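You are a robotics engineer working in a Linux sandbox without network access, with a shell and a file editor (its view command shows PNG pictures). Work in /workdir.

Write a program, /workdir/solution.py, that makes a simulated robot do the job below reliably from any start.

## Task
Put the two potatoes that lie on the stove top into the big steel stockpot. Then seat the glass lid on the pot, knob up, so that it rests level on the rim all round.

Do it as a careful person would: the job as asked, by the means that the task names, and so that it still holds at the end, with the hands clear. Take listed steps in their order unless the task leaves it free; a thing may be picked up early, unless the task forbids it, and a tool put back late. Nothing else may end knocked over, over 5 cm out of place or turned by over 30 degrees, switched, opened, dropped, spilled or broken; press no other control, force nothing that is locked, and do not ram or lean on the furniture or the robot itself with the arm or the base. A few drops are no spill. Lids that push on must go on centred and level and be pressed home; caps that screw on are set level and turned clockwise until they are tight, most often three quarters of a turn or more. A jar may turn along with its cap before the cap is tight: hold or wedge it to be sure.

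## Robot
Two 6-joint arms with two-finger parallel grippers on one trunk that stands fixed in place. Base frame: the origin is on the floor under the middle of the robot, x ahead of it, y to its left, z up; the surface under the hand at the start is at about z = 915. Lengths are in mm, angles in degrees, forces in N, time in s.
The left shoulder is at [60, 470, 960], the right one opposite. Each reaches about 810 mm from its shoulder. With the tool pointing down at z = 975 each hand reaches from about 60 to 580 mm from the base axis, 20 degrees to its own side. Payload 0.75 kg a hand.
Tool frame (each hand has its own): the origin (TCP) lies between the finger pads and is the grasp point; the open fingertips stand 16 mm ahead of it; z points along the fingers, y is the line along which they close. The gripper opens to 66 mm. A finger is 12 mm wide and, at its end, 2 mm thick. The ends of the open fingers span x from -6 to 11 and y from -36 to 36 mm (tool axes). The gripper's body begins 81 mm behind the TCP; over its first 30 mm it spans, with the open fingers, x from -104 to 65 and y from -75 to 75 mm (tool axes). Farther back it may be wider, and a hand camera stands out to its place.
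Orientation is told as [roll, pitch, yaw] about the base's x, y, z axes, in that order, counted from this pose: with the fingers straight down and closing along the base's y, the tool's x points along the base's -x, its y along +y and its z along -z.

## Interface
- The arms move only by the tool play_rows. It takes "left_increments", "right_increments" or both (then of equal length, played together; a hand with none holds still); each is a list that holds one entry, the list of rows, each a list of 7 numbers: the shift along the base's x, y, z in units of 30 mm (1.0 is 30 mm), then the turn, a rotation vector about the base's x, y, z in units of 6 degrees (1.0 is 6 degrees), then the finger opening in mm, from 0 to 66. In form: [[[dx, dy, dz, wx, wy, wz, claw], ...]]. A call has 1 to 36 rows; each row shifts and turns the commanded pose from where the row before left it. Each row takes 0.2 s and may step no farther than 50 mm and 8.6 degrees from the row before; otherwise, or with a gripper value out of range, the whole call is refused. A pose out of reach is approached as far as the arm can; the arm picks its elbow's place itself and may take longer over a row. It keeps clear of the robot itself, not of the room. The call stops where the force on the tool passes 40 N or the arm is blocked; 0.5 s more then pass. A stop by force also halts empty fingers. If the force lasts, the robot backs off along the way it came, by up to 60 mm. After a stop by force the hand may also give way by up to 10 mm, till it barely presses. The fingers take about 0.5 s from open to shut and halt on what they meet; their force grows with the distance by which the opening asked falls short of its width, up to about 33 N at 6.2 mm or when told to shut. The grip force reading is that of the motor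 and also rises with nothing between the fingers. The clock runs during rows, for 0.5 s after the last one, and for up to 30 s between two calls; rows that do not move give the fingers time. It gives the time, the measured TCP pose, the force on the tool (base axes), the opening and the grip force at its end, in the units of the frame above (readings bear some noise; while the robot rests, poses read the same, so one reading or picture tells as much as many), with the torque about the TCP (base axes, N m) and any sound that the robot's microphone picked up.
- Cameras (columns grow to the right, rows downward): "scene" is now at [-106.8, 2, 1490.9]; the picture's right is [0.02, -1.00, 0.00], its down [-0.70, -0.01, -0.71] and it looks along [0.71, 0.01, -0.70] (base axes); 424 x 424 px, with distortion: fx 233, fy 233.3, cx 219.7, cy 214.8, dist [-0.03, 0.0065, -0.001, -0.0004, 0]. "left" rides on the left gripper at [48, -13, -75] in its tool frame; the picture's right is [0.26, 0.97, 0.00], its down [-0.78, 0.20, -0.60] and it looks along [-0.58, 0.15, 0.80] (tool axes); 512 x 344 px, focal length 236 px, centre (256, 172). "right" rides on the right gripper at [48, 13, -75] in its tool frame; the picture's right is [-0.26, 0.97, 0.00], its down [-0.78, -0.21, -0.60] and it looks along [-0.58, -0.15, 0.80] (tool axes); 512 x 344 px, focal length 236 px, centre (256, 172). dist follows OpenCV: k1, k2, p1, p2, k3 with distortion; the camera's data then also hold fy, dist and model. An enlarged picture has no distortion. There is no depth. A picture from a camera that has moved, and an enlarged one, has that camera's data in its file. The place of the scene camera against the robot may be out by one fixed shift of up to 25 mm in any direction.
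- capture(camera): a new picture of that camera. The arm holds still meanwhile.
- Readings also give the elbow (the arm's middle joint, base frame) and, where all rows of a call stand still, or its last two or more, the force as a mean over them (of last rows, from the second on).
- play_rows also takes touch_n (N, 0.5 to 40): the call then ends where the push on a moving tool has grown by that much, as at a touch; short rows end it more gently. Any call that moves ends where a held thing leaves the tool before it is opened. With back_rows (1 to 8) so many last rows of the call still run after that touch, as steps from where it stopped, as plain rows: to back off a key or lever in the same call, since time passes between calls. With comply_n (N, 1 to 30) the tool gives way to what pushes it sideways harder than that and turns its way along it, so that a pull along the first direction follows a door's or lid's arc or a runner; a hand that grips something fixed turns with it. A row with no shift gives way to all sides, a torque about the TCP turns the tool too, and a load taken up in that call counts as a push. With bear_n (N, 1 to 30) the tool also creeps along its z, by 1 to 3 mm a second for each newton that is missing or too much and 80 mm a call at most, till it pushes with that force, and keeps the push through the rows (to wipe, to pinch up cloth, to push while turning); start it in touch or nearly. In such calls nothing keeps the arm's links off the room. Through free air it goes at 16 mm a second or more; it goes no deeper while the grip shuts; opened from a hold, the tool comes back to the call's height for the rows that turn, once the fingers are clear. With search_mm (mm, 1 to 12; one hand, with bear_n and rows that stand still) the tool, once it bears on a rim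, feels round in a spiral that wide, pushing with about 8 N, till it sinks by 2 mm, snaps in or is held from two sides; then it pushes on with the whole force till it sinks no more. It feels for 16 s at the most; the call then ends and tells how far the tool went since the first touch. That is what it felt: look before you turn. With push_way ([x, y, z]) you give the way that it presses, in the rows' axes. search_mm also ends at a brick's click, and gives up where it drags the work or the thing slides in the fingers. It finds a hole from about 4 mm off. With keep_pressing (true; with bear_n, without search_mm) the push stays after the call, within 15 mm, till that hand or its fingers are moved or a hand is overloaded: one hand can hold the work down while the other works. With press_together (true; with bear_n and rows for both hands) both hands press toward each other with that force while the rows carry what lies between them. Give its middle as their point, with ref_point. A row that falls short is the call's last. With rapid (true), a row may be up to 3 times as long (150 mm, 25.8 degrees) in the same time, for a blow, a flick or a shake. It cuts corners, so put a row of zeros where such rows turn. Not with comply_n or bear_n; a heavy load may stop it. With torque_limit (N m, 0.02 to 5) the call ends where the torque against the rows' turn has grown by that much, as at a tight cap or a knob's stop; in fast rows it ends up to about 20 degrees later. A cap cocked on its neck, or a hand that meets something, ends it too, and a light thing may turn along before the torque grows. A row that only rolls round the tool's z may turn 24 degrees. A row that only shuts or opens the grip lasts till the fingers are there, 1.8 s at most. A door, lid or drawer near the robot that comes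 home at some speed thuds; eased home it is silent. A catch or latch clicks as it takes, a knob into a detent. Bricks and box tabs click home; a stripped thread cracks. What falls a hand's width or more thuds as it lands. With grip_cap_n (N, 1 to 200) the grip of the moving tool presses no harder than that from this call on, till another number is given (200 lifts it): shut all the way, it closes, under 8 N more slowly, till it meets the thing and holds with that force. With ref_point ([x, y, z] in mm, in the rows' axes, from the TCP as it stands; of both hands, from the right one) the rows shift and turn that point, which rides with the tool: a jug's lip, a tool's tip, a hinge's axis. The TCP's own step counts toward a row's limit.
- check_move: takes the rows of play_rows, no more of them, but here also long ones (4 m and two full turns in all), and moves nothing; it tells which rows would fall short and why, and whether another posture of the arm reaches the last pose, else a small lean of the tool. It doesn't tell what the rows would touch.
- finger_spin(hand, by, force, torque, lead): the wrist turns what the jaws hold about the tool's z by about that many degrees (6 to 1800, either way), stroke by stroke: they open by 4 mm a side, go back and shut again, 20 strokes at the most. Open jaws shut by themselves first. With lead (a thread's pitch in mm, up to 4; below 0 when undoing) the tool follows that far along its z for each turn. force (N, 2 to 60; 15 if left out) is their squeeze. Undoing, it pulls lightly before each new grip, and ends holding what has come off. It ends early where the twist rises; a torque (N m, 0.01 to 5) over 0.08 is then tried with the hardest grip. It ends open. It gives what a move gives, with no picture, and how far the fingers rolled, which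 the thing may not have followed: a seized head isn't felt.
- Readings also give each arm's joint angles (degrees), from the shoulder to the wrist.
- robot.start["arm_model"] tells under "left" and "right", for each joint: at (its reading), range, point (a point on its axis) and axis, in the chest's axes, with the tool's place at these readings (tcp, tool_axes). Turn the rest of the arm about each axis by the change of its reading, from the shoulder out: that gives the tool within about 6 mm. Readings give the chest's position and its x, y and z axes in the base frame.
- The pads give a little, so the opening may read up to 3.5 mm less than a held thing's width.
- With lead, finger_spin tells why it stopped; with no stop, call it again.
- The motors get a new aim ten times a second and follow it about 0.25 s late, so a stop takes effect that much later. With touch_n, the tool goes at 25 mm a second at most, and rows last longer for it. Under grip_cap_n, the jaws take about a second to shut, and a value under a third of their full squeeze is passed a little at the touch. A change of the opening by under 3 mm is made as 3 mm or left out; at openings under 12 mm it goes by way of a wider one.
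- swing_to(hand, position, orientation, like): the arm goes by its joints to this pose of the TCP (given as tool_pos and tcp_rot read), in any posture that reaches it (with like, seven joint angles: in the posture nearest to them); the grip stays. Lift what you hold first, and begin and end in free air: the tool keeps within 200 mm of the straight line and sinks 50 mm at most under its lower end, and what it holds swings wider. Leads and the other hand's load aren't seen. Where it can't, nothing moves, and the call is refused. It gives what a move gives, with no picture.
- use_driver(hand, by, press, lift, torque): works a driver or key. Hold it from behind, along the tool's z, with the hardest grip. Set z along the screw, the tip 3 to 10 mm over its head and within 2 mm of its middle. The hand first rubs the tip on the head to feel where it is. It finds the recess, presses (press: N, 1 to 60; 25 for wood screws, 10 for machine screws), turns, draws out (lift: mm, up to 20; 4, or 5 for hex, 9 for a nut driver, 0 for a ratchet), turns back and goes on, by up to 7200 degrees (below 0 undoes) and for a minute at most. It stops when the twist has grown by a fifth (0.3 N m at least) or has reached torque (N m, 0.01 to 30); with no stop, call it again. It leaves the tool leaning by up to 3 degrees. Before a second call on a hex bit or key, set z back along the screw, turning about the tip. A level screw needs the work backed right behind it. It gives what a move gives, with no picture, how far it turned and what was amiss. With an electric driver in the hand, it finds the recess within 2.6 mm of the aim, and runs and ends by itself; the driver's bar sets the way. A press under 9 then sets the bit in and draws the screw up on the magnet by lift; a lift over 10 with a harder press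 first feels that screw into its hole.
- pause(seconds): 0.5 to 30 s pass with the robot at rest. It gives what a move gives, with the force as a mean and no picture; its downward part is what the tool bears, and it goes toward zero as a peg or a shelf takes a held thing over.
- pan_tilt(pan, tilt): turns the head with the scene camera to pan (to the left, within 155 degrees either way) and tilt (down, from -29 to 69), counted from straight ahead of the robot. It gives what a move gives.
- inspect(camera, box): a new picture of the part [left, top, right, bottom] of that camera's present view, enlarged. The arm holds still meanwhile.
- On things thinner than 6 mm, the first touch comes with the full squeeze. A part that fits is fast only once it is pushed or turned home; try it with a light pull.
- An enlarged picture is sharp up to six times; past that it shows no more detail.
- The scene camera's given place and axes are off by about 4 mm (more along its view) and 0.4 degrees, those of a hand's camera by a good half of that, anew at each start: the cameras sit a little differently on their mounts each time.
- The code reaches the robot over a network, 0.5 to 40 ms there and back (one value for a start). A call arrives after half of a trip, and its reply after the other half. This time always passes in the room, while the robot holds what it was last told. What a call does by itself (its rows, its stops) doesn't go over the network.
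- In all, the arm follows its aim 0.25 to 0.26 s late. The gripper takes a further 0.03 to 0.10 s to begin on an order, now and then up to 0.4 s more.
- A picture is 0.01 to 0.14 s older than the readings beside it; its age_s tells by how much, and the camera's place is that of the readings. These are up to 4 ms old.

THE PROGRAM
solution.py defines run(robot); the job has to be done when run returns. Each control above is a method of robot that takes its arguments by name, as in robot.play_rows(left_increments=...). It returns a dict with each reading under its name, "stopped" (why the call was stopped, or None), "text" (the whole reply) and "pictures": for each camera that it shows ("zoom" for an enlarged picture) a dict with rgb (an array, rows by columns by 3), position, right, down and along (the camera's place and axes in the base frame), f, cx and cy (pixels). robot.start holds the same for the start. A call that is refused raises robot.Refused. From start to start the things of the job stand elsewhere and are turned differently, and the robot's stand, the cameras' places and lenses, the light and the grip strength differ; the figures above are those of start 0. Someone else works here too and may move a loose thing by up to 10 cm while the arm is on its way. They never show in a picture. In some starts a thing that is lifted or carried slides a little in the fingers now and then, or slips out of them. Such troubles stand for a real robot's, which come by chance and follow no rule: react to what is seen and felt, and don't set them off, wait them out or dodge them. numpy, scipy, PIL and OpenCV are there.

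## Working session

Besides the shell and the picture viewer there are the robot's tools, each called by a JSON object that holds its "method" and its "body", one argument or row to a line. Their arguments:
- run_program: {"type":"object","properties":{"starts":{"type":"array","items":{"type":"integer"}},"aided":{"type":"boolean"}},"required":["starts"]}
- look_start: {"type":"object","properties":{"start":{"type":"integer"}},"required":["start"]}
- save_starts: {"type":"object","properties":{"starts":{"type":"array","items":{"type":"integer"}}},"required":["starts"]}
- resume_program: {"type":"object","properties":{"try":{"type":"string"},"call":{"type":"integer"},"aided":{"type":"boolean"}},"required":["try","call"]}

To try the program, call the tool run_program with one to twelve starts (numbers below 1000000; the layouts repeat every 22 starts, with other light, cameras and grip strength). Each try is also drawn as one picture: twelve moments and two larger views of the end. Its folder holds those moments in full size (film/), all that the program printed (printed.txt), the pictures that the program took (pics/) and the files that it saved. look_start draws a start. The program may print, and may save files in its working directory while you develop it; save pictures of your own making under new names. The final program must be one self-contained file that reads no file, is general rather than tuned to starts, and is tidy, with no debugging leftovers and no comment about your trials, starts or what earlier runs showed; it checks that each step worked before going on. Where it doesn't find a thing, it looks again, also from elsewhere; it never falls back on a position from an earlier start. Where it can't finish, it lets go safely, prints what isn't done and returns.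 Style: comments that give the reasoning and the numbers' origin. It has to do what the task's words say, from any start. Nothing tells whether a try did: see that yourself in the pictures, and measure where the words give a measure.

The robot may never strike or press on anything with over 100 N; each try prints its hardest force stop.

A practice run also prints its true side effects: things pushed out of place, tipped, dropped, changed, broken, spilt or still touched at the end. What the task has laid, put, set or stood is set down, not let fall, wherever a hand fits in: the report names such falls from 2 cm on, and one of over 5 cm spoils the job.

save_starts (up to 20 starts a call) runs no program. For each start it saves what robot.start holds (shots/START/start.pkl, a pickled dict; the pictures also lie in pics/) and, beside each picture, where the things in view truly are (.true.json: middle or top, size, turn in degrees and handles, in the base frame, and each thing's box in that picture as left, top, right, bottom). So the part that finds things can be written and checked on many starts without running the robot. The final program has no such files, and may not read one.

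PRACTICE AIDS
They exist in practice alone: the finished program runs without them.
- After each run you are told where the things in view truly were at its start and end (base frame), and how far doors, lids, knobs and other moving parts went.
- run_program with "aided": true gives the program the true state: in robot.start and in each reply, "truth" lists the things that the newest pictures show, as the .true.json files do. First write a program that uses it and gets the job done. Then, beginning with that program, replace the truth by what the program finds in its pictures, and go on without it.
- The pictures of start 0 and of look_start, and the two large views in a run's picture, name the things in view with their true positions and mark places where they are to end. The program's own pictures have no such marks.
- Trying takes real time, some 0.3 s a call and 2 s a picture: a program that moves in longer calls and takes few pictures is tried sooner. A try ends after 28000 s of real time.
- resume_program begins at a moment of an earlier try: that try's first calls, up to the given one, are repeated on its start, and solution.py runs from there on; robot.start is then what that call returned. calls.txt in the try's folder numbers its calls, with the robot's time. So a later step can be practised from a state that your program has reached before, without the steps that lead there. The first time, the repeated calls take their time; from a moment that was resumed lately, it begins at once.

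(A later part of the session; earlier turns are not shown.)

```bash
cd /workdir; cat src/c_plan.py src/d_motion.py
```

```text
# ------------------------------------------------------------------ planning
@dataclass
class Pot:
    centre: np.ndarray      # of the rim
    yaw: float              # of the line through both handles


@dataclass
class Potato:
    centre: np.ndarray
    yaw: float              # of the long axis
    score: float = 1.0      # how well its picture fitted

    @classmethod
    def lying(cls, skin):
        """The potato with this skin, once it has settled on the pot's floor."""
        middle = skin.mean(axis=0)[:2]
        x, y = np.linalg.svd(skin[:, :2] - middle)[2][0]
        return cls(np.r_[middle, POT_FLOOR + POTATO[2]], np.degrees(np.arctan2(y, x)))

    def axes(self):
        return turn(self.yaw * UP)

    def skin(self):
        """Points on its surface, from its centre."""
        ways = np.array([w for w in np.ndindex(3, 3, 3) if w != (1, 1, 1)]) - 1.0
        return (unit(ways) * POTATO) @ self.axes().T


def box_gap(*beyond):
    """Distance from a box, given by how far a point lies beyond each pair of its faces."""
    beyond = np.array(beyond)
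    return np.linalg.norm(np.maximum(beyond, 0), axis=0) + np.minimum(beyond.max(axis=0), 0)


def pot_gap(points, pot, hollow):
    d = (points - pot.centre) @ turn(pot.yaw * UP)
    r = np.hypot(d[..., 0], d[..., 1])
    if hollow:              # all round the opening counts as solid, the handles with it
        return box_gap(POT_INNER_R - r, d[..., 2])
    handles = box_gap(np.abs(d[..., 0]) - HANDLE_R, np.abs(d[..., 1]) - HANDLE_HALF,
                      np.abs(points[..., 2] - HANDLE_Z) - 8)
    return np.minimum(box_gap(r - POT_R, d[..., 2]), handles)


def potato_gap(points, potato):
    d = (points - potato.centre) @ potato.axes()
    size = np.linalg.norm(d / POTATO, axis=-1) + 1e-9
    return np.linalg.norm(d, axis=-1) * (1 - 1 / size)


def arm_points(hand, poses, length=FOREARM):
    """The gripper's hull and the underside of so much of the forearm (30 mm from its axis)."""
    wrist, joints = wrist_of(hand, poses), joints_of(hand, poses)
    forearm = euler("ZY", joints[..., 0], joints[..., 1] + joints[..., 2] - 90)[..., 0]
    along = np.arange(40.0, length, 40)[:, None]
    under = wrist[..., None, :] - along * forearm[..., None, :] - 30 * UP
    return np.concatenate([placed(hand, poses, HULL[hand]), under], axis=-2)


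def crowding(gap, wanted):
    """Cost of a gap: nothing from the wanted one on, rising ever faster below it."""
    return np.maximum(wanted - gap, 0) ** 2 / wanted


CARRY_Z = RIM + 70.0        # TCP height at which a held potato clears the rim by over 25 mm
LID_LIFT = 30.0             # of the carried lid over the rim; the arm may sag by 15 mm
STABLE = 80.0               # the lid lies firm on the rim while its middle is 20 mm inside it
KNOB_AHEAD = 85.0           # from there the knob is in view, and out of the fingers' way


def plan_pick(hand, potato, pot, others):
    """The grasp across the potato's width with most room round it: (pose over it, grasp
    pose), or None. The tool leans as far as reach and the neighbours ask: gladly along
    the potato (pitch), less so across it (bank), which lowers one finger, or askew."""
    flip, skew, pitch, bank, slant, stretch = lattice(
        (0, 180), (-15, 0, 15), range(-50, 51, 5), range(-20, 21, 5), (1.0, 0.5), (0, 20)).T
    axes = euler("ZXY", potato.yaw + flip + skew, bank, pitch) @ TOOL_DOWN
    back = axes[..., 2] / axes[:, 2:, 2]        # back along the fingers, per mm of height
    # The pads reach about 12 mm past the potato's middle, unless that would bring a
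    # fingertip within 5 mm of the stove.
    points = potato.centre - 4 * axes[..., 2]
    lowest = points[:, 2:] + (axes[:, 2] @ HULL[hand][:12].T).min(axis=1, keepdims=True)
    points += np.maximum(potato.centre[2] - (POTATO_Z - TOP) + 5 - lowest, 0) * back
    grasps = pose_of(hand, points, axes)
    overs = pose_of(hand, points + (UP + slant[:, None] * (back - UP)) * (CARRY_Z - points[:, 2:]), axes)
    overs[:, 3] += stretch                      # high up, only a greater lean may reach
    paths = grasps[:, None] + np.linspace(0, 1, 8)[:, None] * (overs - grasps)[:, None]
    beyond = strain(hand, paths.reshape(-1, 6)).reshape(len(paths), -1).max(axis=1)
    cost = (0.004 * pitch ** 2 + 0.03 * bank ** 2 + 0.12 * skew ** 2 + 0.0003 * grasps[:, 5] ** 2
            + (slant < 1) + 0.2 * stretch + 30 * beyond)
    best, least = None, np.inf
    for i in np.argsort(cost):
        if cost[i] < least and beyond[i] < 3 and abs(overs[i, 5] - grasps[i, 5]) < 90:
            body = arm_points(hand, paths[i])
            # A potato only rolls when brushed, so the hand may come closer to it than to the pot.
            gap = min([pot_gap(body, pot, hollow=False).min(),
                       *(potato_gap(body, other).min() + 12 for other in others)])
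            if gap > 3 and cost[i] + 1.5 * crowding(gap, 35) < least:
                best, least = (overs[i], grasps[i]), cost[i] + 1.5 * crowding(gap, 35)
    return best


def plan_drop(hand, load, pot, inside):
    """The way into the pot: (pose over the rim, pose that lays the potato down), or None.
    load: the held potato's skin in tool axes. inside: potatoes that lie there already.
    The first potato goes to one side, to leave room for the second."""
    steps = np.linspace(0, 1, 9)[:, None]
    out = heading(azimuth(hand, pot.centre))
    across = np.cross(UP, out)

    def build(v):
        low = np.column_stack([pot.centre + v[:, :1] * out + v[:, 1:2] * across, v[:, 2:5]])
        sole = (load @ np.swapaxes(tool_axes(hand, low), -1, -2))[..., 2].min(axis=-1)
        low[:, 2] = POT_FLOOR - sole + np.abs(v[:, 5])
        high = low.copy()
        high[:, :2] += (v[:, 6:7] * out + v[:, 7:8] * across)[:, :2]
        high[:, 2] = RIM + 25 - sole
        high[:, 3] += v[:, 8]
        return high, low

    def judge(v):
        high, low = build(v)
        flat = (low[:, None] + steps * (high - low)[:, None]).reshape(-1, 6)
        body, held = arm_points(hand, flat, 2 * POT_R), placed(hand, flat, load)
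        # Once under the rim, the potato can only brush the wall, so it needs less room.
        spare = np.tile(np.interp(steps[:, 0], [0, 0.5], [18, 8]), len(v))
        gap = np.minimum(pot_gap(body, pot, True).min(axis=-1), pot_gap(held, pot, True).min(axis=-1) + spare)
        gap = gap.reshape(len(v), -1).min(axis=1)
        beyond = strain(hand, flat, FULL_REACH).reshape(len(v), -1).max(axis=1)
        stretch = np.maximum(span_of(hand, flat) - REACH, 0).reshape(len(v), -1).max(axis=1)
        end = placed(hand, low, np.vstack([load, HULL[hand][:20]]))
        # How far the potato's middle sinks once it is let go: kept well under 2 cm.
        middle = end[:, :len(load)].mean(axis=1)
        fall = middle[:, 2] - POT_FLOOR - POTATO[2]
        cost = (3 * crowding(gap, 22) + 30 * beyond + 0.8 * stretch + 0.15 * fall + 2 * np.maximum(fall - 13, 0)
                + 0.001 * v[:, 2] ** 2 + 0.002 * v[:, 3] ** 2 + 0.0003 * v[:, 4] ** 2
                + 0.0005 * (v[:, 6] ** 2 + v[:, 7] ** 2) + 0.002 * v[:, 8] ** 2
                + crowding(end[:, len(load):, 2].min(axis=1) - POT_FLOOR, 6))
        for potato in inside:
            cost += 0.6 * crowding(potato_gap(end, potato).min(axis=1), 15)
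            cost += crowding(np.linalg.norm((middle - potato.centre)[:, :2], axis=1), 78)
        if not inside:
            cost += 0.9 * crowding(np.abs(v[:, 1]), 60)
        return cost, gap, beyond

    # Cross-entropy search: draw many ways, then draw again round the best of them.
    rng = np.random.default_rng(0)
    results = []
    for side in (-35.0, 0.0, 35.0):
        mean = np.array([15, side, 20, side / 3, 0, 4, 0, 0, 0])
        spread = np.array([30, 20, 15, 10, 40, 4, 25, 15, 8.0])
        for _ in range(18):
            draws = mean + spread * rng.standard_normal((120, 9))
            draws[0] = mean
            elite = draws[np.argsort(judge(draws)[0])[:16]]
            mean, spread = elite.mean(axis=0), 0.4 * spread + 0.65 * elite.std(axis=0)
        results.append(elite[0])
    results = np.array(results)
    cost, gap, beyond = judge(results)
    best = np.argmin(cost)
    if beyond[best] > 3 or gap[best] < -8:      # so slight a touch only ends the way early
        return None
    high, low = build(results)
    return high[best], low[best]


def grip_poses(places, lean, rises):
    """Poses that hold the knob of a lid whose underside is so far above the places."""
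    knobs = places + (KNOB_UP + np.reshape(rises, (-1, 1))) * UP
    return np.column_stack([knobs, np.tile([lean, 0, 0], (len(knobs), 1))])


def backed_off(hand, pose, distance):
    return shifted(hand, pose, -distance * tool_axes(hand, pose)[:, 2])


def lid_goal(hand, lean, pot):
    """The place nearest to the middle of the rim to which this hand can bring the lid.
    The hand farther from the pot stretches no more than it must: the other can finish."""
    shorts = np.arange(0.0, 300, 2)
    places = pot.centre - shorts[:, None] * heading(azimuth(hand, pot.centre))
    poses = grip_poses(places, lean, LID_LIFT)
    nearer = hand == min(SHOULDER, key=lambda name: flat_distance(SHOULDER[name], pot.centre))
    reach = np.where(nearer | (shorts >= STABLE - 8), FULL_REACH, REACH - 12)
    return places[np.argmax(strain(hand, poses, reach) <= 0)]


def plan_lid(lid, pot, favoured=None):
    """How to take the lid to bring it nearest to its seat: (hand, lean, mm that it stays
    short), or None. The more the tool leans outward, the farther it reaches; the lid
    then keeps that lean. The hand camera clears the lid by 24 mm at 60 degrees and by
    10 mm at 68, so the last degrees are used only where reach asks for them. The favoured
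    hand is chosen if it reaches the seat at all."""
    options = []
    for hand, lean in product(SHOULDER, np.arange(24.0, 69, 2)):
        way = grip_poses(lid, lean, np.linspace(0, RIM + LID_LIFT - lid[2], 4))
        way = np.vstack([way, backed_off(hand, way[0], KNOB_AHEAD)])
        if strain(hand, way).max() > 0 or pot_gap(arm_points(hand, way), pot, hollow=False).min() < 8:
            continue
        goal = lid_goal(hand, lean, pot)
        short = flat_distance(goal, pot.centre)
        stretch = max(span_of(hand, grip_poses(goal, lean, 0))[0] - EASY_REACH, 0)
        cost = 2 * short + 0.3 * stretch + 0.02 * lean + 1.2 * max(lean - 60, 0)
        cost -= 100 * (hand == favoured and short == 0)
        # A lid that must be set down on the way is best taken steeply, to fit anywhere.
        options.append((cost if short <= STABLE else 1000 + lean, hand, lean, short))
    return min(options)[1:] if options else None


def free_spot(near, radius, pot, suits):
    """The place on the stove nearest to near that suits and leaves a thing of that
    radius clear of the pot, or None. The ranges hold for any stand of the robot."""
    places = lattice(np.arange(370.0, 640, 20), np.arange(-280.0, 200, 20), [TOP])
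    places = places[pot_gap(places + (HANDLE_Z - TOP) * UP, pot, False) > radius + 20]
    places = places[np.argsort(np.linalg.norm(places - near, axis=1))]
    return next((place for place in places if suits(place)), None)


# -------------------------------------------------------------------- motion
PARK = {"left": np.array([250.0, 430.0, 1170.0, 0, 0, 0]),
        "right": np.array([250.0, -400.0, 1170.0, 0, 0, 0])}


def friction_lead(hand, points):
    """By how much each joint's command must lead for it to slide, [toward smaller,
    toward larger] angles, as measured in free air. The shoulder's friction grows with
    the weight it lifts, so with the hand's distance: 3 degrees, or 35 mm, at full reach."""
    radius = np.linalg.norm(points[..., :2] - SHOULDER[hand][:2], axis=-1)
    lead = np.tile([[-0.1, 0.0, -0.9, 0.0, -0.2, 0.0], [0.1, 0.0, 0.2, 0.0, 0.3, 0.0]], (len(points), 1, 1))
    lead[:, 0, 1] = -0.005 * np.maximum(radius - 120, 0)
    return lead


class Slipped(Exception):
    """The held thing has left the fingers."""


class Unfinished(Exception):
    """The job can't be carried further."""


class Arm:
    """One arm. Its joints stick until their command leads them by a degree or so, so
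    each is told its wanted angle plus that lead, which is learnt anew at every move."""

    def __init__(self, robot, hand):
        self.robot, self.hand = robot, hand
        self.reading = robot.start
        self.claw = OPEN
        self.held = None        # the opening at which it gripped what it holds
        self.aim = self.slack()             # the command, as joint angles
        self.learnt = np.zeros((2, 6))      # what the leads need beyond friction_lead

    def slack(self):
        """The command under which the arm neither presses nor lifts: the middle of the
        joints' friction. A nearly straight arm is drawn in, as rows would fall short there."""
        pose = self.pose
        excess = max(span_of(self.hand, pose) - FULL_REACH - 3, 0)
        pose = shifted(self.hand, pose, excess * unit(SHOULDER[self.hand] - wrist_of(self.hand, pose)))
        return joints_of(self.hand, pose) + friction_lead(self.hand, self.point[None])[0].mean(axis=0)

    @property
    def point(self):
        return np.array(self.reading[f"{self.hand}_tool_pos"])

    @property
    def axes(self):
        return euler("xyz", *self.reading[f"{self.hand}_tcp_rot"]) @ TOOL_DOWN

    @property
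    def pose(self):
        return pose_of(self.hand, self.point, self.axes)

    @property
    def joints(self):
        angles = np.delete(self.reading[f"{self.hand}_joint angles"], 2)
        return angles * ([-1, 1, 1, -1, 1, -1] if self.hand == "left" else 1)

    @property
    def opening(self):
        return self.reading[f"{self.hand}_opening"]

    def look(self):
        return View(self.robot.capture(camera=self.hand)["pictures"][self.hand])

    def set_command(self, joints):
        """Rows only add to the command, and at the start or after a stop it is known no
        better than to 15 mm. A swing, however short, sets it outright."""
        with suppress(self.robot.Refused):
            for _ in range(4):
                point, axes = tool_at(self.hand, joints)
                angles = Rotation.from_matrix(axes @ TOOL_DOWN).as_euler("xyz", degrees=True)
                self.reading = self.robot.swing_to(hand=self.hand, position=point.tolist(),
                                                   orientation=angles.tolist(),
                                                   like=self.reading[f"{self.hand}_joint angles"])
                if not self.reading["stopped"]:
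                    self.aim = joints
                    return
                joints = self.slack()
        self.aim = self.slack()

    def play(self, aims):
        """Command these joint angles, one set a row. False if the rows were cut short."""
        points, axes = tool_at(self.hand, np.vstack([self.aim, aims]))
        turns = Rotation.from_matrix(axes[1:] @ np.swapaxes(axes[:-1], 1, 2)).as_rotvec(degrees=True)
        rows = []
        for shift, twist in zip(np.diff(points, axis=0), turns):
            parts = int(max(np.linalg.norm(shift) / 45, np.linalg.norm(twist) / 8)) + 1
            rows += [[*(shift / 30 / parts).tolist(), *(twist / 6 / parts).tolist(), self.claw]] * parts
        for first in range(0, len(rows), 36):
            self.reading = self.robot.play_rows(**{f"{self.hand}_increments": [rows[first:first + 36]]})
            finished = not self.reading["stopped"] and "out of reach" not in self.reading["text"]
            if not finished:
                self.set_command(self.slack())
                break
        else:
            self.aim = aims[-1]
        if self.held is not None and self.opening < self.held / 3:
            self.held = None
            raise Slipped
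        return finished

    def move(self, pose, step=22.0):
        """Go to the pose once, setting off and arriving gently. step: mean mm a row."""
        start, before = self.pose, self.joints
        change = pose - start
        swing = abs(azimuth(self.hand, pose) - azimuth(self.hand, start)) + np.linalg.norm(change[3:])
        count = int(np.ceil(max(np.linalg.norm(change[:3]) / step, swing / 4.0, 1)))
        ease = (1 - np.cos(np.pi * np.arange(1, count + 1) / count)) / 2
        path = start + ease[:, None] * change
        wanted, friction = joints_of(self.hand, path), friction_lead(self.hand, path[:, :3])

        each = np.arange(6)
        aim, at, way = self.aim.copy(), before.copy(), np.full(6, -1)
        aims = []
        for angles, lead in zip(wanted, friction):
            going = np.abs(angles - at) > 0.09      # less is within the readings' grain
            way[going] = (angles > at)[going]
            at[going] = angles[going]
            aim = np.where(going, angles + (lead + self.learnt)[way, each], aim)
            aims.append(aim)
        if not self.play(np.array(aims)):
            return False

        # A joint that is still stuck gets a little more than it misses.
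        asked = way >= 0
        stuck = np.abs(self.joints - before) < 0.12
        learnt = self.aim - self.joints - friction[-1, way, each] + 0.1 * stuck * (2 * way - 1)
        self.learnt[way[asked], each[asked]] = np.clip(learnt, -3, 3)[asked]
        return True

    def reach(self, pose, within=2.0, step=22.0, tries=6):
        """Move until the TCP reads within so many mm of the pose, or the tries are spent."""
        while tries > 0:
            finished = self.move(pose, step)
            miss = np.linalg.norm(pose[:3] - self.point)
            if finished and miss <= within:
                return
            # Stops of the stretched arm come from friction, and it gets on by a bit each time.
            stretched = span_of(self.hand, self.pose) > EASY_REACH
            tries -= 0.2 if not finished and stretched and miss > 12 else 1
        # What follows a rise counts on the room gained by it.
        if pose[2] - self.point[2] > within + 20:
            raise Unfinished(f"the {self.hand} hand won't rise")

    def lower(self, pose, within=3.0, step=10.0):
        """Go down to within so many mm of the pose. True if something holds the hand up;
        it then stops pressing."""
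        learnt = self.learnt.copy()
        for _ in range(8):
            height, finished = self.point[2], self.move(pose, step)
            if self.point[2] - pose[2] < within:
                return False
            if finished and height - self.point[2] < 1.5:
                break
        self.learnt = learnt
        self.play(self.slack()[None])
        return True

    def set_claw(self, claw, rows):
        """Stand still while the fingers move. A stop halts them, so they are then told again."""
        self.claw = claw
        for _ in range(3):
            if self.play(np.array([self.aim] * rows)):
                break

    def grip(self, least, most):
        """Shut the fingers. True if they hold something of a width in that range."""
        self.set_claw(SHUT, 3)
        if least <= self.opening <= most:
            self.held = self.opening
        return self.held is not None

    def release(self):
        self.held = None
        self.set_claw(OPEN, 2)

    def park(self):
        """Rise clear of the things, then go out of the head camera's way."""
        pose = self.pose
        if pose[2] < CARRY_Z + 10:
            pose[2] = CARRY_Z + 20
            while span_of(self.hand, pose) > REACH:
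                pose[:3] -= 5 * heading(azimuth(self.hand, pose))
            self.reach(pose, 15)
        self.reach(PARK[self.hand], 25, step=30)
```

```bash
cd /workdir; cat src/e_task.py
```

```text
# ------------------------------------------------------------------- the job
# How far off-centre the lid may lie: as aimed for, and at the most. It is 8 mm wider
# than the opening all round, and its place is measured to 2 mm.
SEATED, COVERING = 3.0, 5.5
# Openings that tell a good grip: a potato is 53 to 58 mm wide, the knob's disc 41, and
# the pads give by up to 3.5 mm.
POTATO_GRIP, KNOB_GRIP = (44, 63), (33, 46)
ATTEMPTS = 14               # grasps for each step: things may slip or be moved several times


def nearest(things, point):
    return min(things, key=lambda thing: flat_distance(thing.centre, point), default=None)


def lookout(hand, point, short, lean=24):
    """A pose so many mm short of the point, from where the hand camera sees it. For reach
    the tool leans outward; where so much lean won't do, it stays farther back."""
    pose = np.r_[point - short * heading(azimuth(hand, point)), 0, 0, 0]
    pose[2] = CARRY_Z + 15
    while span_of(hand, pose) > REACH - 10:
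        if pose[3] < lean:
            pose[3] += 2
        else:
            pose[:3] -= 5 * heading(azimuth(hand, pose))
    return pose


class Job:
    def __init__(self, robot):
        self.robot = robot
        self.arms = {hand: Arm(robot, hand) for hand in ("right", "left")}
        self.shift = np.zeros(3)    # what the head camera's given place is out by
        self.pot = None
        self.pot_marks = None       # the pot's outline below the rim, as the head sees it
        self.inside = []            # potatoes in the pot
        self.outside = []           # potatoes on the stove
        self.missed = []            # places at which a hand has looked for a potato in vain
        self.way_back = None        # poses over and at the place of what is held
        self.to_do = ["put the potatoes into the pot", "seat the lid"]

    # Looking ------------------------------------------------------------------
    def head(self):
        return View(self.robot.start["pictures"]["scene"], self.shift)

    def zoom(self, point, half):
        """An enlarged head picture of so many mm round the point."""
        head = self.head()
        extent = np.array(head.rgb.shape[1::-1])
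        size = extent * min(2 * half / head.grain(point) / extent[0], 1)
        corner = np.clip(head.project(point) - size / 2, 0, extent - size)
        box = [int(value) for value in (*corner, *(corner + size))]
        return View(self.robot.inspect(camera="scene", box=box)["pictures"]["zoom"], self.shift)

    def views(self):
        """Ever new views of the stove: by the head, then by the hands, which first look
        where the pot hides the stove from the head."""
        middle = np.array([500.0, -20.0, POTATO_Z])
        yield self.zoom(middle, 520)
        hidden = middle if self.pot is None else self.pot.centre + 170 * heading(0.0)
        for hand, point in (("right", hidden), ("left", hidden), ("right", middle + [40, -300, 0]),
                            ("left", middle + [40, 280, 0]), ("right", middle - [130, 120, 0])):
            arm = self.arms[hand]
            arm.reach(lookout(hand, point, 130), 15, step=30)
            view = arm.look()
            arm.park()
            yield view
        yield self.zoom(middle, 700)

    def align(self, error):
        """Shift the head camera, and all that it has found, to agree with a hand."""
        shift = error * [1, 1, 0]
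        self.shift += shift
        for thing in (self.pot, *self.inside, *self.outside):
            thing.centre = thing.centre + shift

    def move_pot(self, centre, yaw):
        """Take note of where the pot is; what is in it has gone along."""
        for potato in self.inside:
            potato.centre = potato.centre + centre - self.pot.centre
        self.pot = Pot(centre, yaw)

    def find_pot(self):
        for view in self.views():
            for guess in likely_places(view, ring(103.3, 0.0), RIM, 3):
                view = self.zoom(guess - 30 * UP, 180)
                pot, score = fit_pot(view, guess)
                if score < 0.45:
                    continue
                # The pot's known height tells how much too high or low the camera is given.
                rise = (RIM - pot.centre[2]) * UP if self.pot is None else 0.0
                self.shift += rise
                view.eye += rise
                guess = view.on_level(view.project(pot.centre + rise), RIM)
                centre, _ = fit_level(view, pot_outline(view.eye - guess, pot.yaw), guess, 6)
                self.move_pot(centre, pot.yaw)
                self.pot_marks = snapped(view, body_outline(view.eye - centre, pot.yaw), centre)
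                return
        raise Unfinished("the pot isn't to be seen")

    def follow_pot(self):
        """Note the pot's place anew, in case it has been pushed; its sides and handles show
        past the hand and the lid. False if they aren't found."""
        for within, least in ((15, 0.36), (120, 0.45)):
            view = self.zoom(self.pot.centre - 20 * UP, 165 + within)
            place, score = fit_level(view, self.pot_marks, self.pot.centre, within)
            if score > least:
                self.move_pot(place, self.pot.yaw)
                return True
        return False

    def find_potatoes(self):
        """Note the potatoes that lie on the stove. What a hand has failed to see three
        times is taken for something else, such as a bright plank of the counter."""
        places = stove_places(POTATO_Z, 6.0)
        places = places[np.linalg.norm((places - self.pot.centre)[:, :2], axis=1) > POT_R + 15]
        for view in self.views():
            self.outside = [potato for potato in potatoes_in(view, places[view.shows(places)], 0.5)
                            if not self.seen_through_rim(view, potato.centre) and self.misses(potato) < 3]
            if self.outside:
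                return
        raise Unfinished("no other potato is to be seen")

    def misses(self, potato):
        return sum(flat_distance(potato.centre, place) < 30 for place in self.missed)

    def seen_through_rim(self, view, point):
        return flat_distance(view.on_level(view.project(point), RIM), self.pot.centre) < POT_R - 10

    def look_into_pot(self, steeply):
        """The potatoes on the pot's floor, as the right hand sees them. The near wall hides
        up to half of the floor, unless the hand is rolled round to look steeply down."""
        arm = self.arms["right"]
        pose = lookout(arm.hand, self.pot.centre, 110)
        if steeply:
            pose = lookout(arm.hand, self.pot.centre, 60, lean=60)
            pose[5] = -140
        arm.reach(pose, 8)
        floor = np.r_[self.pot.centre[:2], POT_FLOOR + POTATO[2]]
        return potatoes_in(arm.look(), disc(floor, POT_INNER_R - 15, 5.0), 0.45)

    def find_lid(self):
        """The middle of the lid's underside, on the pot or on the stove."""
        lid = fit_lid(self.zoom(self.pot.centre, 210), self.pot.centre, 100)
        if lid is not None:
            return fit_level(self.zoom(lid, 150), lid_outline(self.head().eye - lid), lid, 6)[0]
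        for view in self.views():
            for guess in likely_places(view, lid_outline(view.eye - [480, 100, TOP]), TOP, 4):
                lid = fit_lid(self.zoom(guess, 160), guess, 35)
                if lid is not None:
                    return lid
        raise Unfinished("the lid isn't to be seen")

    # The potatoes -------------------------------------------------------------
    def fill_pot(self):
        """Carry one potato after the other until two lie in the pot, finding all anew each time."""
        for _ in range(ATTEMPTS):
            self.find_pot()
            self.find_potatoes()
            arm, potato = self.choose_potato()
            by_rim = False      # has it slipped out where it may have fallen into the pot?
            try:
                load = self.take_potato(arm, potato)
                if load is not None:
                    self.lay_in_pot(arm, load)
            except Slipped:
                by_rim = flat_distance(arm.point, self.pot.centre) < POT_R + 40
                arm.release()
            if arm is not self.arms["right"]:
                arm.park()
            self.count_potatoes(len(self.inside) + by_rim)
            self.arms["right"].park()
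            if len(self.inside) >= 2:
                return
        raise Unfinished("a potato won't be carried")

    def count_potatoes(self, expected):
        """Check what lies in the pot. A potato that was laid on its floor can't have left
        it; its place is best known from where it was let go, unless it has rolled on."""
        seen = []
        for steeply in (False, True):
            if len(seen) < expected:
                seen = self.look_into_pot(steeply)[:expected]
        rolled = any(all(flat_distance(potato.centre, known.centre) > 32 for known in self.inside)
                     for potato in seen)
        if len(seen) > len(self.inside) or (rolled and len(seen) == len(self.inside)):
            self.inside = seen

    def choose_potato(self):
        """The surest and then the nearest potato, and a hand that gets at it."""
        def order(potato):
            return self.misses(potato), potato.score < 0.6, flat_distance(potato.centre, SHOULDER["right"])

        for arm, potato in product(self.arms.values(), sorted(self.outside, key=order)):
            if self.plan_pick(arm, potato, potato):
                return arm, potato
        raise Unfinished("a potato lies where no hand gets at it")

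    def plan_pick(self, arm, potato, seen):
        return plan_pick(arm.hand, seen, self.pot, [other for other in self.outside if other is not potato])

    def take_potato(self, arm, potato):
        """Pick the potato up. Gives its skin in tool axes, or None if it has to be sought anew."""
        over, grasp = self.plan_pick(arm, potato, potato)
        arm.reach(over, 5)

        def sight(view, near, radius, least=0.5, close=True):
            return nearest(potatoes_in(view, disc(near.centre, radius, 5.0), least, close), near.centre)

        # Head and hand look at the same moment: their difference is then the head's
        # error, even if someone has pushed the potato meanwhile. For that, the head must
        # see all of it.
        by_head = sight(self.zoom(potato.centre, 130), potato, 30, least=0.8, close=False)
        if by_head is not None:
            potato.centre = by_head.centre
        seen = sight(arm.look(), potato, 45)
        if seen is None:        # glare may hide it: look from elsewhere, each time from farther off
            arm.reach(lookout(arm.hand, potato.centre, 60 * self.misses(potato)), 8)
            seen, by_head = sight(arm.look(), potato, 45), None
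        if seen is None or flat_distance(seen.centre, potato.centre) > 50:
            self.missed.append(potato.centre)
            return None
        if by_head is not None:
            self.align(seen.centre - potato.centre)
        plan = self.plan_pick(arm, potato, seen)
        if plan is None:
            return None
        over, grasp = plan
        arm.reach(over, 5)

        # The fingers open only 4 mm a side wider than the potato, so the aim is
        # corrected on the way down, and again with the fingertips just over it.
        shares, drift = [0.5, 0.24, 0.0], np.zeros(3)
        for _ in range(6):
            share = shares[0]
            aim = grasp + share * (over - grasp)
            arm.reach(aim, 2, step=15 if share else 8, tries=4)
            before, seen = seen, sight(arm.look(), seen, 20)
            if seen is None or flat_distance(seen.centre, before.centre) > 22:
                break
            error = seen.centre - before.centre
            if by_head is not None and share:
                drift += error      # the arm's, unless the potato turns out to be on the move
            grasp = shifted(arm.hand, grasp, error)
            over = shifted(arm.hand, over, error * [1, 1, 0])
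            if share == 0.5 or (share and np.linalg.norm(error[:2]) < 3.5):
                shares.pop(0)
            elif not share and np.linalg.norm(aim[:3] - arm.point) < 7:
                if arm.grip(*POTATO_GRIP):
                    self.way_back = over, grasp
                    self.align(drift)
                    middle = (seen.centre - arm.point) @ arm.axes * [1, 0, 1]   # the fingers centre it
                    load = middle + seen.skin() @ arm.axes
                    arm.reach(over, 6, step=15)
                    return load
                break
        arm.release()
        arm.reach(over, 10, step=15)
        return None

    def lay_in_pot(self, arm, load):
        """Lower the held potato to the pot's floor and let it go there."""
        hand, nudge, shunned, plan = arm.hand, np.zeros(3), list(self.inside), None
        for attempt in range(6):
            planned = self.pot.centre
            pot = Pot(planned + nudge, self.pot.yaw)
            better = plan_drop(hand, load, pot, shunned)
            plan = better or plan
            if plan is None:
                break
            high, low = plan
            arm.reach(high, 2.5, step=18)
            if not self.follow_pot():
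                arm.park()
                self.find_pot()
            if flat_distance(self.pot.centre, planned) > 5:
                plan = None
                continue

            # The way ends a little under the floor, so that the potato meets it.
            end = low - np.r_[(placed(hand, low, load)[:, 2].min() - POT_FLOOR + 12) * UP, 0, 0, 0]
            way = [low + share * (high - low) for share in (0.75, 0.5, 0.25, 0.0)]
            if not any(arm.lower(pose, within=12) for pose in way):
                arm.lower(end)
            held = placed(hand, arm.pose, load)
            # The arm reads its height some 8 mm amiss; a last resort allows for a short roll.
            laid = held[:, 2].min() - POT_FLOOR < (14 if better and attempt < 4 else 26)
            if laid:
                arm.release()
                self.inside.append(Potato.lying(held))
            elif self.inside and held[:, 2].min() < POT_FLOOR + 2 * POTATO[2] + 8:
                # It has met the other potato, which so reaches farther this way than thought.
                other = self.inside[0]
                shunned.append(Potato((other.centre + Potato.lying(held).centre) / 2, other.yaw))
            else:
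                # It has met the rim, most likely where it was to pass nearest.
                points = np.vstack([arm_points(hand, arm.pose, 2 * POT_R), held])
                touch = points[np.argmin(pot_gap(points, pot, hollow=True))]
                nudge += 10 * unit((pot.centre - touch) * [1, 1, 0])
            for pose in (*way[::-1], high):
                if pose[2] > arm.point[2] + 10:
                    arm.reach(pose, 5, step=14, tries=2)
            if laid:
                return
        self.put_back(arm)

    def put_back(self, arm):
        """Set what the hand holds down at the end of the way back."""
        over, place = self.way_back
        arm.reach(shifted(arm.hand, arm.pose, max(over[2] - arm.point[2], 0) * UP), 8, step=15)
        arm.reach(over, 8)
        arm.reach(place + np.r_[15 * UP, 0, 0, 0], 4, step=15)
        arm.lower(place - np.r_[8 * UP, 0, 0, 0])
        arm.release()
        arm.reach(backed_off(arm.hand, place, 60), 8, step=12)

    # The lid ------------------------------------------------------------------
    def seat_lid(self):
        """Set the lid on until, with the hands away, it shows level and centred on the rim.
        The pot is often beyond the hand that reaches the lid; the other then finishes."""
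        finisher = None     # the arms' errors differ, so the hand that began to centre it goes on
        for attempt in range(ATTEMPTS):
            allowed = SEATED if attempt < ATTEMPTS / 2 else COVERING
            lid = self.find_lid()
            if lid[2] == TOP or not self.follow_pot():
                self.find_pot()
            if lid[2] == RIM and flat_distance(lid, self.pot.centre) <= allowed:
                return
            plan = plan_lid(lid, self.pot, finisher)
            if plan is None:
                raise Unfinished("the lid lies where no hand gets at it")
            hand, lean, short = plan
            arm, finisher = self.arms[hand], None if short else hand
            try:
                if self.take_lid(arm, lid, lean):
                    self.set_lid(arm, lean, lid[2])
            except Slipped:
                arm.release()
            arm.park()
        raise Unfinished("the lid won't stay in the middle of the rim")

    def take_lid(self, arm, lid, lean):
        """Grip the knob. False if the lid has to be sought anew."""
        knob = lid + KNOB_UP * UP

        def pose(back):
            return backed_off(arm.hand, np.r_[knob, lean, 0, 0], back + 2)

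        above = pose(KNOB_AHEAD)
        above[2] = max(above[2], CARRY_Z)
        arm.reach(above, 15, step=28)
        # How far from the knob to look, how widely to seek it, and the miss that will do to grip.
        for back, within, miss in ((KNOB_AHEAD, 45, 0), (40, 16, 0), (0, 10, 3), (0, 6, 4), (0, 6, 6)):
            arm.reach(pose(back), 2, step=12, tries=4)
            if back == KNOB_AHEAD:
                lid, score = fit_level(self.zoom(lid, 160), LID_EDGE, lid, 10)
                if score < 0.3:
                    break
            seen, score = fit_knob(arm.look(), knob, within)
            if score < 0.55:
                break
            knob = seen
            if np.linalg.norm(pose(0)[:3] - arm.point) < miss:
                if arm.grip(*KNOB_GRIP):
                    self.align(knob - lid)
                    return True
                arm.release()
                break
        arm.reach(pose(KNOB_AHEAD), 8, step=14)
        return False

    def set_lid(self, arm, lean, level):
        """Carry the gripped lid from that level to the pot, as far as this hand reaches."""
        hand, pose = arm.hand, np.r_[arm.point, lean, 0, 0]
        over_lid = pose[2] - level
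        rest, error = RIM + over_lid, np.zeros(3)      # where the TCP is when the lid rests
        self.way_back = np.r_[pose[:2], rest + LID_LIFT, pose[3:]], pose.copy()
        if level == TOP:
            # Its edge may lie under a handle, so it is drawn away before it is raised.
            pose[2] += 20
            arm.reach(pose, 6, step=10)
            away = unit((pose[:3] - self.pot.centre) * [1, 1, 0])
            while pot_gap(np.r_[pose[:2], HANDLE_Z], self.pot, False) < LID_R + 20:
                pose[:3] += 5 * away
            arm.reach(pose, 6, step=10)
            self.way_back[0][:2] = pose[:2]

        for attempt in range(7):
            goal = lid_goal(hand, lean, self.pot)
            short = flat_distance(goal, self.pot.centre)
            if short > STABLE:
                return self.relay_lid(arm, lean, over_lid)
            if flat_distance(goal + error, arm.point) > 15:
                for point in (arm.point, goal + error):
                    arm.reach(np.r_[point[:2], rest + LID_LIFT, lean, 0, 0], 8, step=15, tries=10)
            pose[:2] = (goal + error)[:2]
            planned = self.pot.centre
            if not self.follow_pot():
                arm.reach(self.way_back[0], 8, step=15)
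                self.find_pot()
            if flat_distance(self.pot.centre, planned) > 2:
                continue

            # Resting on the rim, the lid is level and at a known height, so that one
            # picture tells its place, however it may have slid in the fingers.
            pose[2] = rest + 9
            arm.reach(pose, 3 if short else 1.5, step=8)
            if not arm.lower(pose - np.r_[18 * UP, 0, 0, 0], step=6):
                rest -= 8
                continue
            rest = arm.point[2]
            view = self.zoom(goal, 165)
            lid, score = fit_level(view, band_outline(view.eye - goal), goal, 35)
            if score > 0.3:
                miss, off = flat_distance(lid, goal), flat_distance(lid, self.pot.centre)
                if off < STABLE + 4 and (miss < (12 if short else 2) or attempt >= 4):
                    arm.release()
                    arm.reach(backed_off(hand, np.r_[arm.point, lean, 0, 0], 70), 8, step=10, tries=3)
                    return
                error = (arm.point - lid) * [1, 1, 0]
            pose[:3] = arm.point + 9 * UP
            arm.move(pose, 8)
        self.put_back(arm)

    def relay_lid(self, arm, lean, over_lid):
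        """Set the lid down on the stove where a new grip can bring it onto the pot."""
        def suits(place):
            if strain(arm.hand, grip_poses(place, lean, (0, RIM + LID_LIFT - TOP))).max() > 0:
                return False
            plan = plan_lid(place, self.pot)
            return plan is not None and plan[2] <= STABLE - 4

        spot = free_spot(arm.point, LID_R, self.pot, suits)
        if spot is None:
            raise Unfinished("no hand reaches the pot with the lid")
        self.way_back = (np.r_[spot[:2], RIM + LID_LIFT + over_lid, lean, 0, 0],
                         np.r_[spot + over_lid * UP, lean, 0, 0])
        self.put_back(arm)

    # The whole ----------------------------------------------------------------
    def do(self):
        for arm in self.arms.values():
            arm.set_command(joints_of(arm.hand, PARK[arm.hand]))
        for step in (self.fill_pot, self.seat_lid):
            step()
            self.to_do.pop(0)

    def let_go(self):
        """Set down whatever is held and take the hands away."""
        for arm in self.arms.values():
            with suppress(Slipped, Unfinished):
                if arm.held is not None:
                    self.put_back(arm)
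            with suppress(Unfinished):
                arm.release()
                arm.park()


def run(robot):
    job = Job(robot)
    try:
        job.do()
    except (Unfinished, robot.Refused) as reason:
        print(f"Not done: {' and '.join(job.to_do)} ({reason}).")
        job.let_go()
```

```bash
cd /workdir; cat dev/sub.py dev/build.sh dev/sum.py dev/logtail.py; ls runs | tail -5
```

```text
def sub(f,a,b):
    s=open(f).read(); assert s.count(a)==1,(f,a,s.count(a)); open(f,'w').write(s.replace(a,b))
A,B,C,D,T=['/workdir/src/'+n+'.py' for n in('a_geometry','b_vision','c_plan','d_motion','e_task')]
#!/bin/bash
# build.sh [dev]  -> solution.py
cd /workdir; cat src/a_geometry.py src/b_vision.py src/c_plan.py src/d_motion.py src/e_task.py > solution.py
[ "$1" = dev ] && cat dev/logtail.py >> solution.py
[ -n "$2" ] && cat $2 >> solution.py
python -c "exec(open('solution.py').read())" && wc -l solution.py
import sys,re,os,numpy as np
for d in sys.argv[1:]:
    if not os.path.exists(d+'/trace.txt'): print(d,'no trace'); continue
    t=open(d+'/trace.txt').read(); L=t.split('\n')
    c=lambda s:t.count(s)
    ev=[f'{n}x{c(s)}' for n,s in(('drops','plan_drop ='),('steep','look_into_pot (, True'),('nolid','take_lid = False'),('SLIP','SLIPPED in take_potato'),('SLIP2','SLIPPED in lay_in'),('SLIPL','SLIPPED in set_lid'),('sound','[SOUND]'),('stop','[stopped]'),('potlost','follow_pot = False'),('handon','> relay_lid'),('putback','> put_back'),('letgo','> let_go')) if c(s)]
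    T=[l for l in L if 'TRUTH' in l]; s=''
    if T:
        P=[l for l in T if l.count('P[')==2 and 'POT' in l][-1]
        v=[np.array(eval(x)) for x in re.findall(r'\[[^\]]*\]',P)]
        s='P rel %s %s'%(v[0]-np.r_[v[2][:2],0],v[1]-np.r_[v[2][:2],0])
    print(d[5:],'takes',c('> take_potato'),c('> take_lid'),'sets',len([l for l in L[t[:t.find('> set_lid')].count('\n'):] if ' lower ' in l]),' '.join(ev),s,open(d+'/printed.txt').read().strip()[:200])


# ===== dev logging =====
import pickle as _pk, sys as _sys, functools as _ft
_T=[]; _DEP=[0]
def _fmt(x):
    if isinstance(x,float): return '%.2f'%x
    if isinstance(x,(list,tuple)): return '('+', '.join(_fmt(y) for y in x[:6])+')'
    if isinstance(x,Potato): return 'Potato(%s %.0f %.2f)'%(x.centre,x.yaw,x.score)
    if isinstance(x,Pot): return 'Pot(%s %.0f)'%(x.centre,x.yaw)
    if isinstance(x,Arm): return x.hand
    if isinstance(x,np.ndarray): return str(x) if x.size<8 else '..'
    if isinstance(x,(View,Job)): return ''
    return str(x)
def _note(s): _T.append('%4d %6.1f '%(len(_LOG.items),_LOG.last['time'])+' '*_DEP[0]+s)
def _wrap(owner,name,args=False,enter=False):
    f=owner[name] if isinstance(owner,dict) else getattr(owner,name)
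    @_ft.wraps(f)
    def g(*a,**k):
        if enter: _note('> '+name+' '+(_fmt(a) if args else '')); _DEP[0]+=1
        try: r=f(*a,**k)
        except Slipped: _note('SLIPPED in '+name); raise
        finally: _DEP[0]-=enter
        if name in('reach','lower'): _note('%s %s %s -> %s off %s op %s'%(name,a[0].hand[0],a[1],r,a[0].point-a[1][:3],a[0].opening))
        elif name=='set_command': _note('set_command span %.0f %s'%(span_of(a[0].hand,a[0].pose),a[0].point))
        elif name=='grip': _note('grip %s %s'%(r,a[0].opening))
        elif not enter or r is not None: _note('%s %s= %s'%(name,_fmt(a) if args and not enter else '',_fmt(r)))
        return r
    if isinstance(owner,dict): owner[name]=g
    else: setattr(owner,name,g)
for _n in('fit_level','fit_pot','fit_lid','fit_knob','potatoes_in','plan_pick','plan_drop','plan_lid','free_spot'): _wrap(globals(),_n)
for _n in('reach','lower','grip','release','set_command'): _wrap(Arm,_n)
for _n in('find_pot','follow_pot','find_potatoes','find_lid','take_potato','lay_in_pot','put_back','take_lid','set_lid','relay_lid','look_into_pot','count_potatoes','obstacle','let_go'):
    if hasattr(Job,_n): _wrap(Job,_n,True,True)
_wrap(Job,'align',True)
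class _Log:
    def __init__(s,r): s._r=r; s.start=r.start; s.Refused=r.Refused; s.items=[]; s.last=r.start; s.seen={}; s._pics(r.start,'start',{})
    def _pics(s,r,tag,kw):
        for k,p in (r.get('pictures') or {}).items():
            q={a:b for a,b in p.items() if a!='rgb'}; q['png']=cv2.imencode('.png',p['rgb'][:,:,::-1])[1].tobytes()
            s.items.append(dict(kind='pic',tag=tag,cam=kw.get('camera',k),zoom=k=='zoom',pic=q,truth=r.get('truth'),read={a:b for a,b in s.last.items() if a not in('pictures','text','truth','arm_model')}))
            if r.get('truth') and tag!='start':
                st=' '.join('%s%s%s'%({'potato':'P','stockpot':'POT','stockpot lid':'LID'}[t['name']],[int(c) for c in t['centre']],'t%d'%t['tilt'] if t['name']!='potato' and t['tilt'] else '') for t in sorted(r['truth'],key=lambda t:(t['name'],t.get('size',[]))) if t['name'] in('potato','stockpot','stockpot lid'))
                if any(w not in s.seen.get('t','') for w in st.split('] ')): _note('    TRUTH '+st); s.seen['t']=st
    def __getattr__(s,name):
        f=getattr(s._r,name)
        def g(**kw):
            fr=_sys._getframe(1)
            while fr.f_code.co_name in('zoom','look','g','play','move','reach','<genexpr>','<listcomp>') and fr.f_back: fr=fr.f_back
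            tag=fr.f_code.co_name
            try: r=f(**kw)
            except s.Refused as e: _note('[REFUSED] %s %s'%(name,e)); raise
            if 'out of reach' in r['text']: _note('[OUT OF REACH]')
            if 'left_tool_pos' in r:
                s.last=r; s.items.append(dict(kind=name,tag=tag,kw=kw,read={a:b for a,b in r.items() if a not in('pictures','text','truth')}))
                if r['stopped']: _note('[stopped] '+r['stopped'][:70 if 'passed its limit' not in r['stopped'] else 30])
                if 'sound' in r['text']: _note('[SOUND] %s'%[l for l in r['text'].split('\n') if 'sound' in l])
            s._pics(r,tag,kw); return r
        return g
_run=run
def run(robot):
    global _LOG
    np.set_printoptions(precision=1,suppress=True,linewidth=200)
    _LOG=_Log(robot)
    try: _run(_LOG)
    finally: _pk.dump(_LOG.items,open('log.pkl','wb')); open('trace.txt','w').write('\n'.join(_T)+'\n')
041_start4007
041_start4009
041_start5017
041_start5022
041_start6008
```

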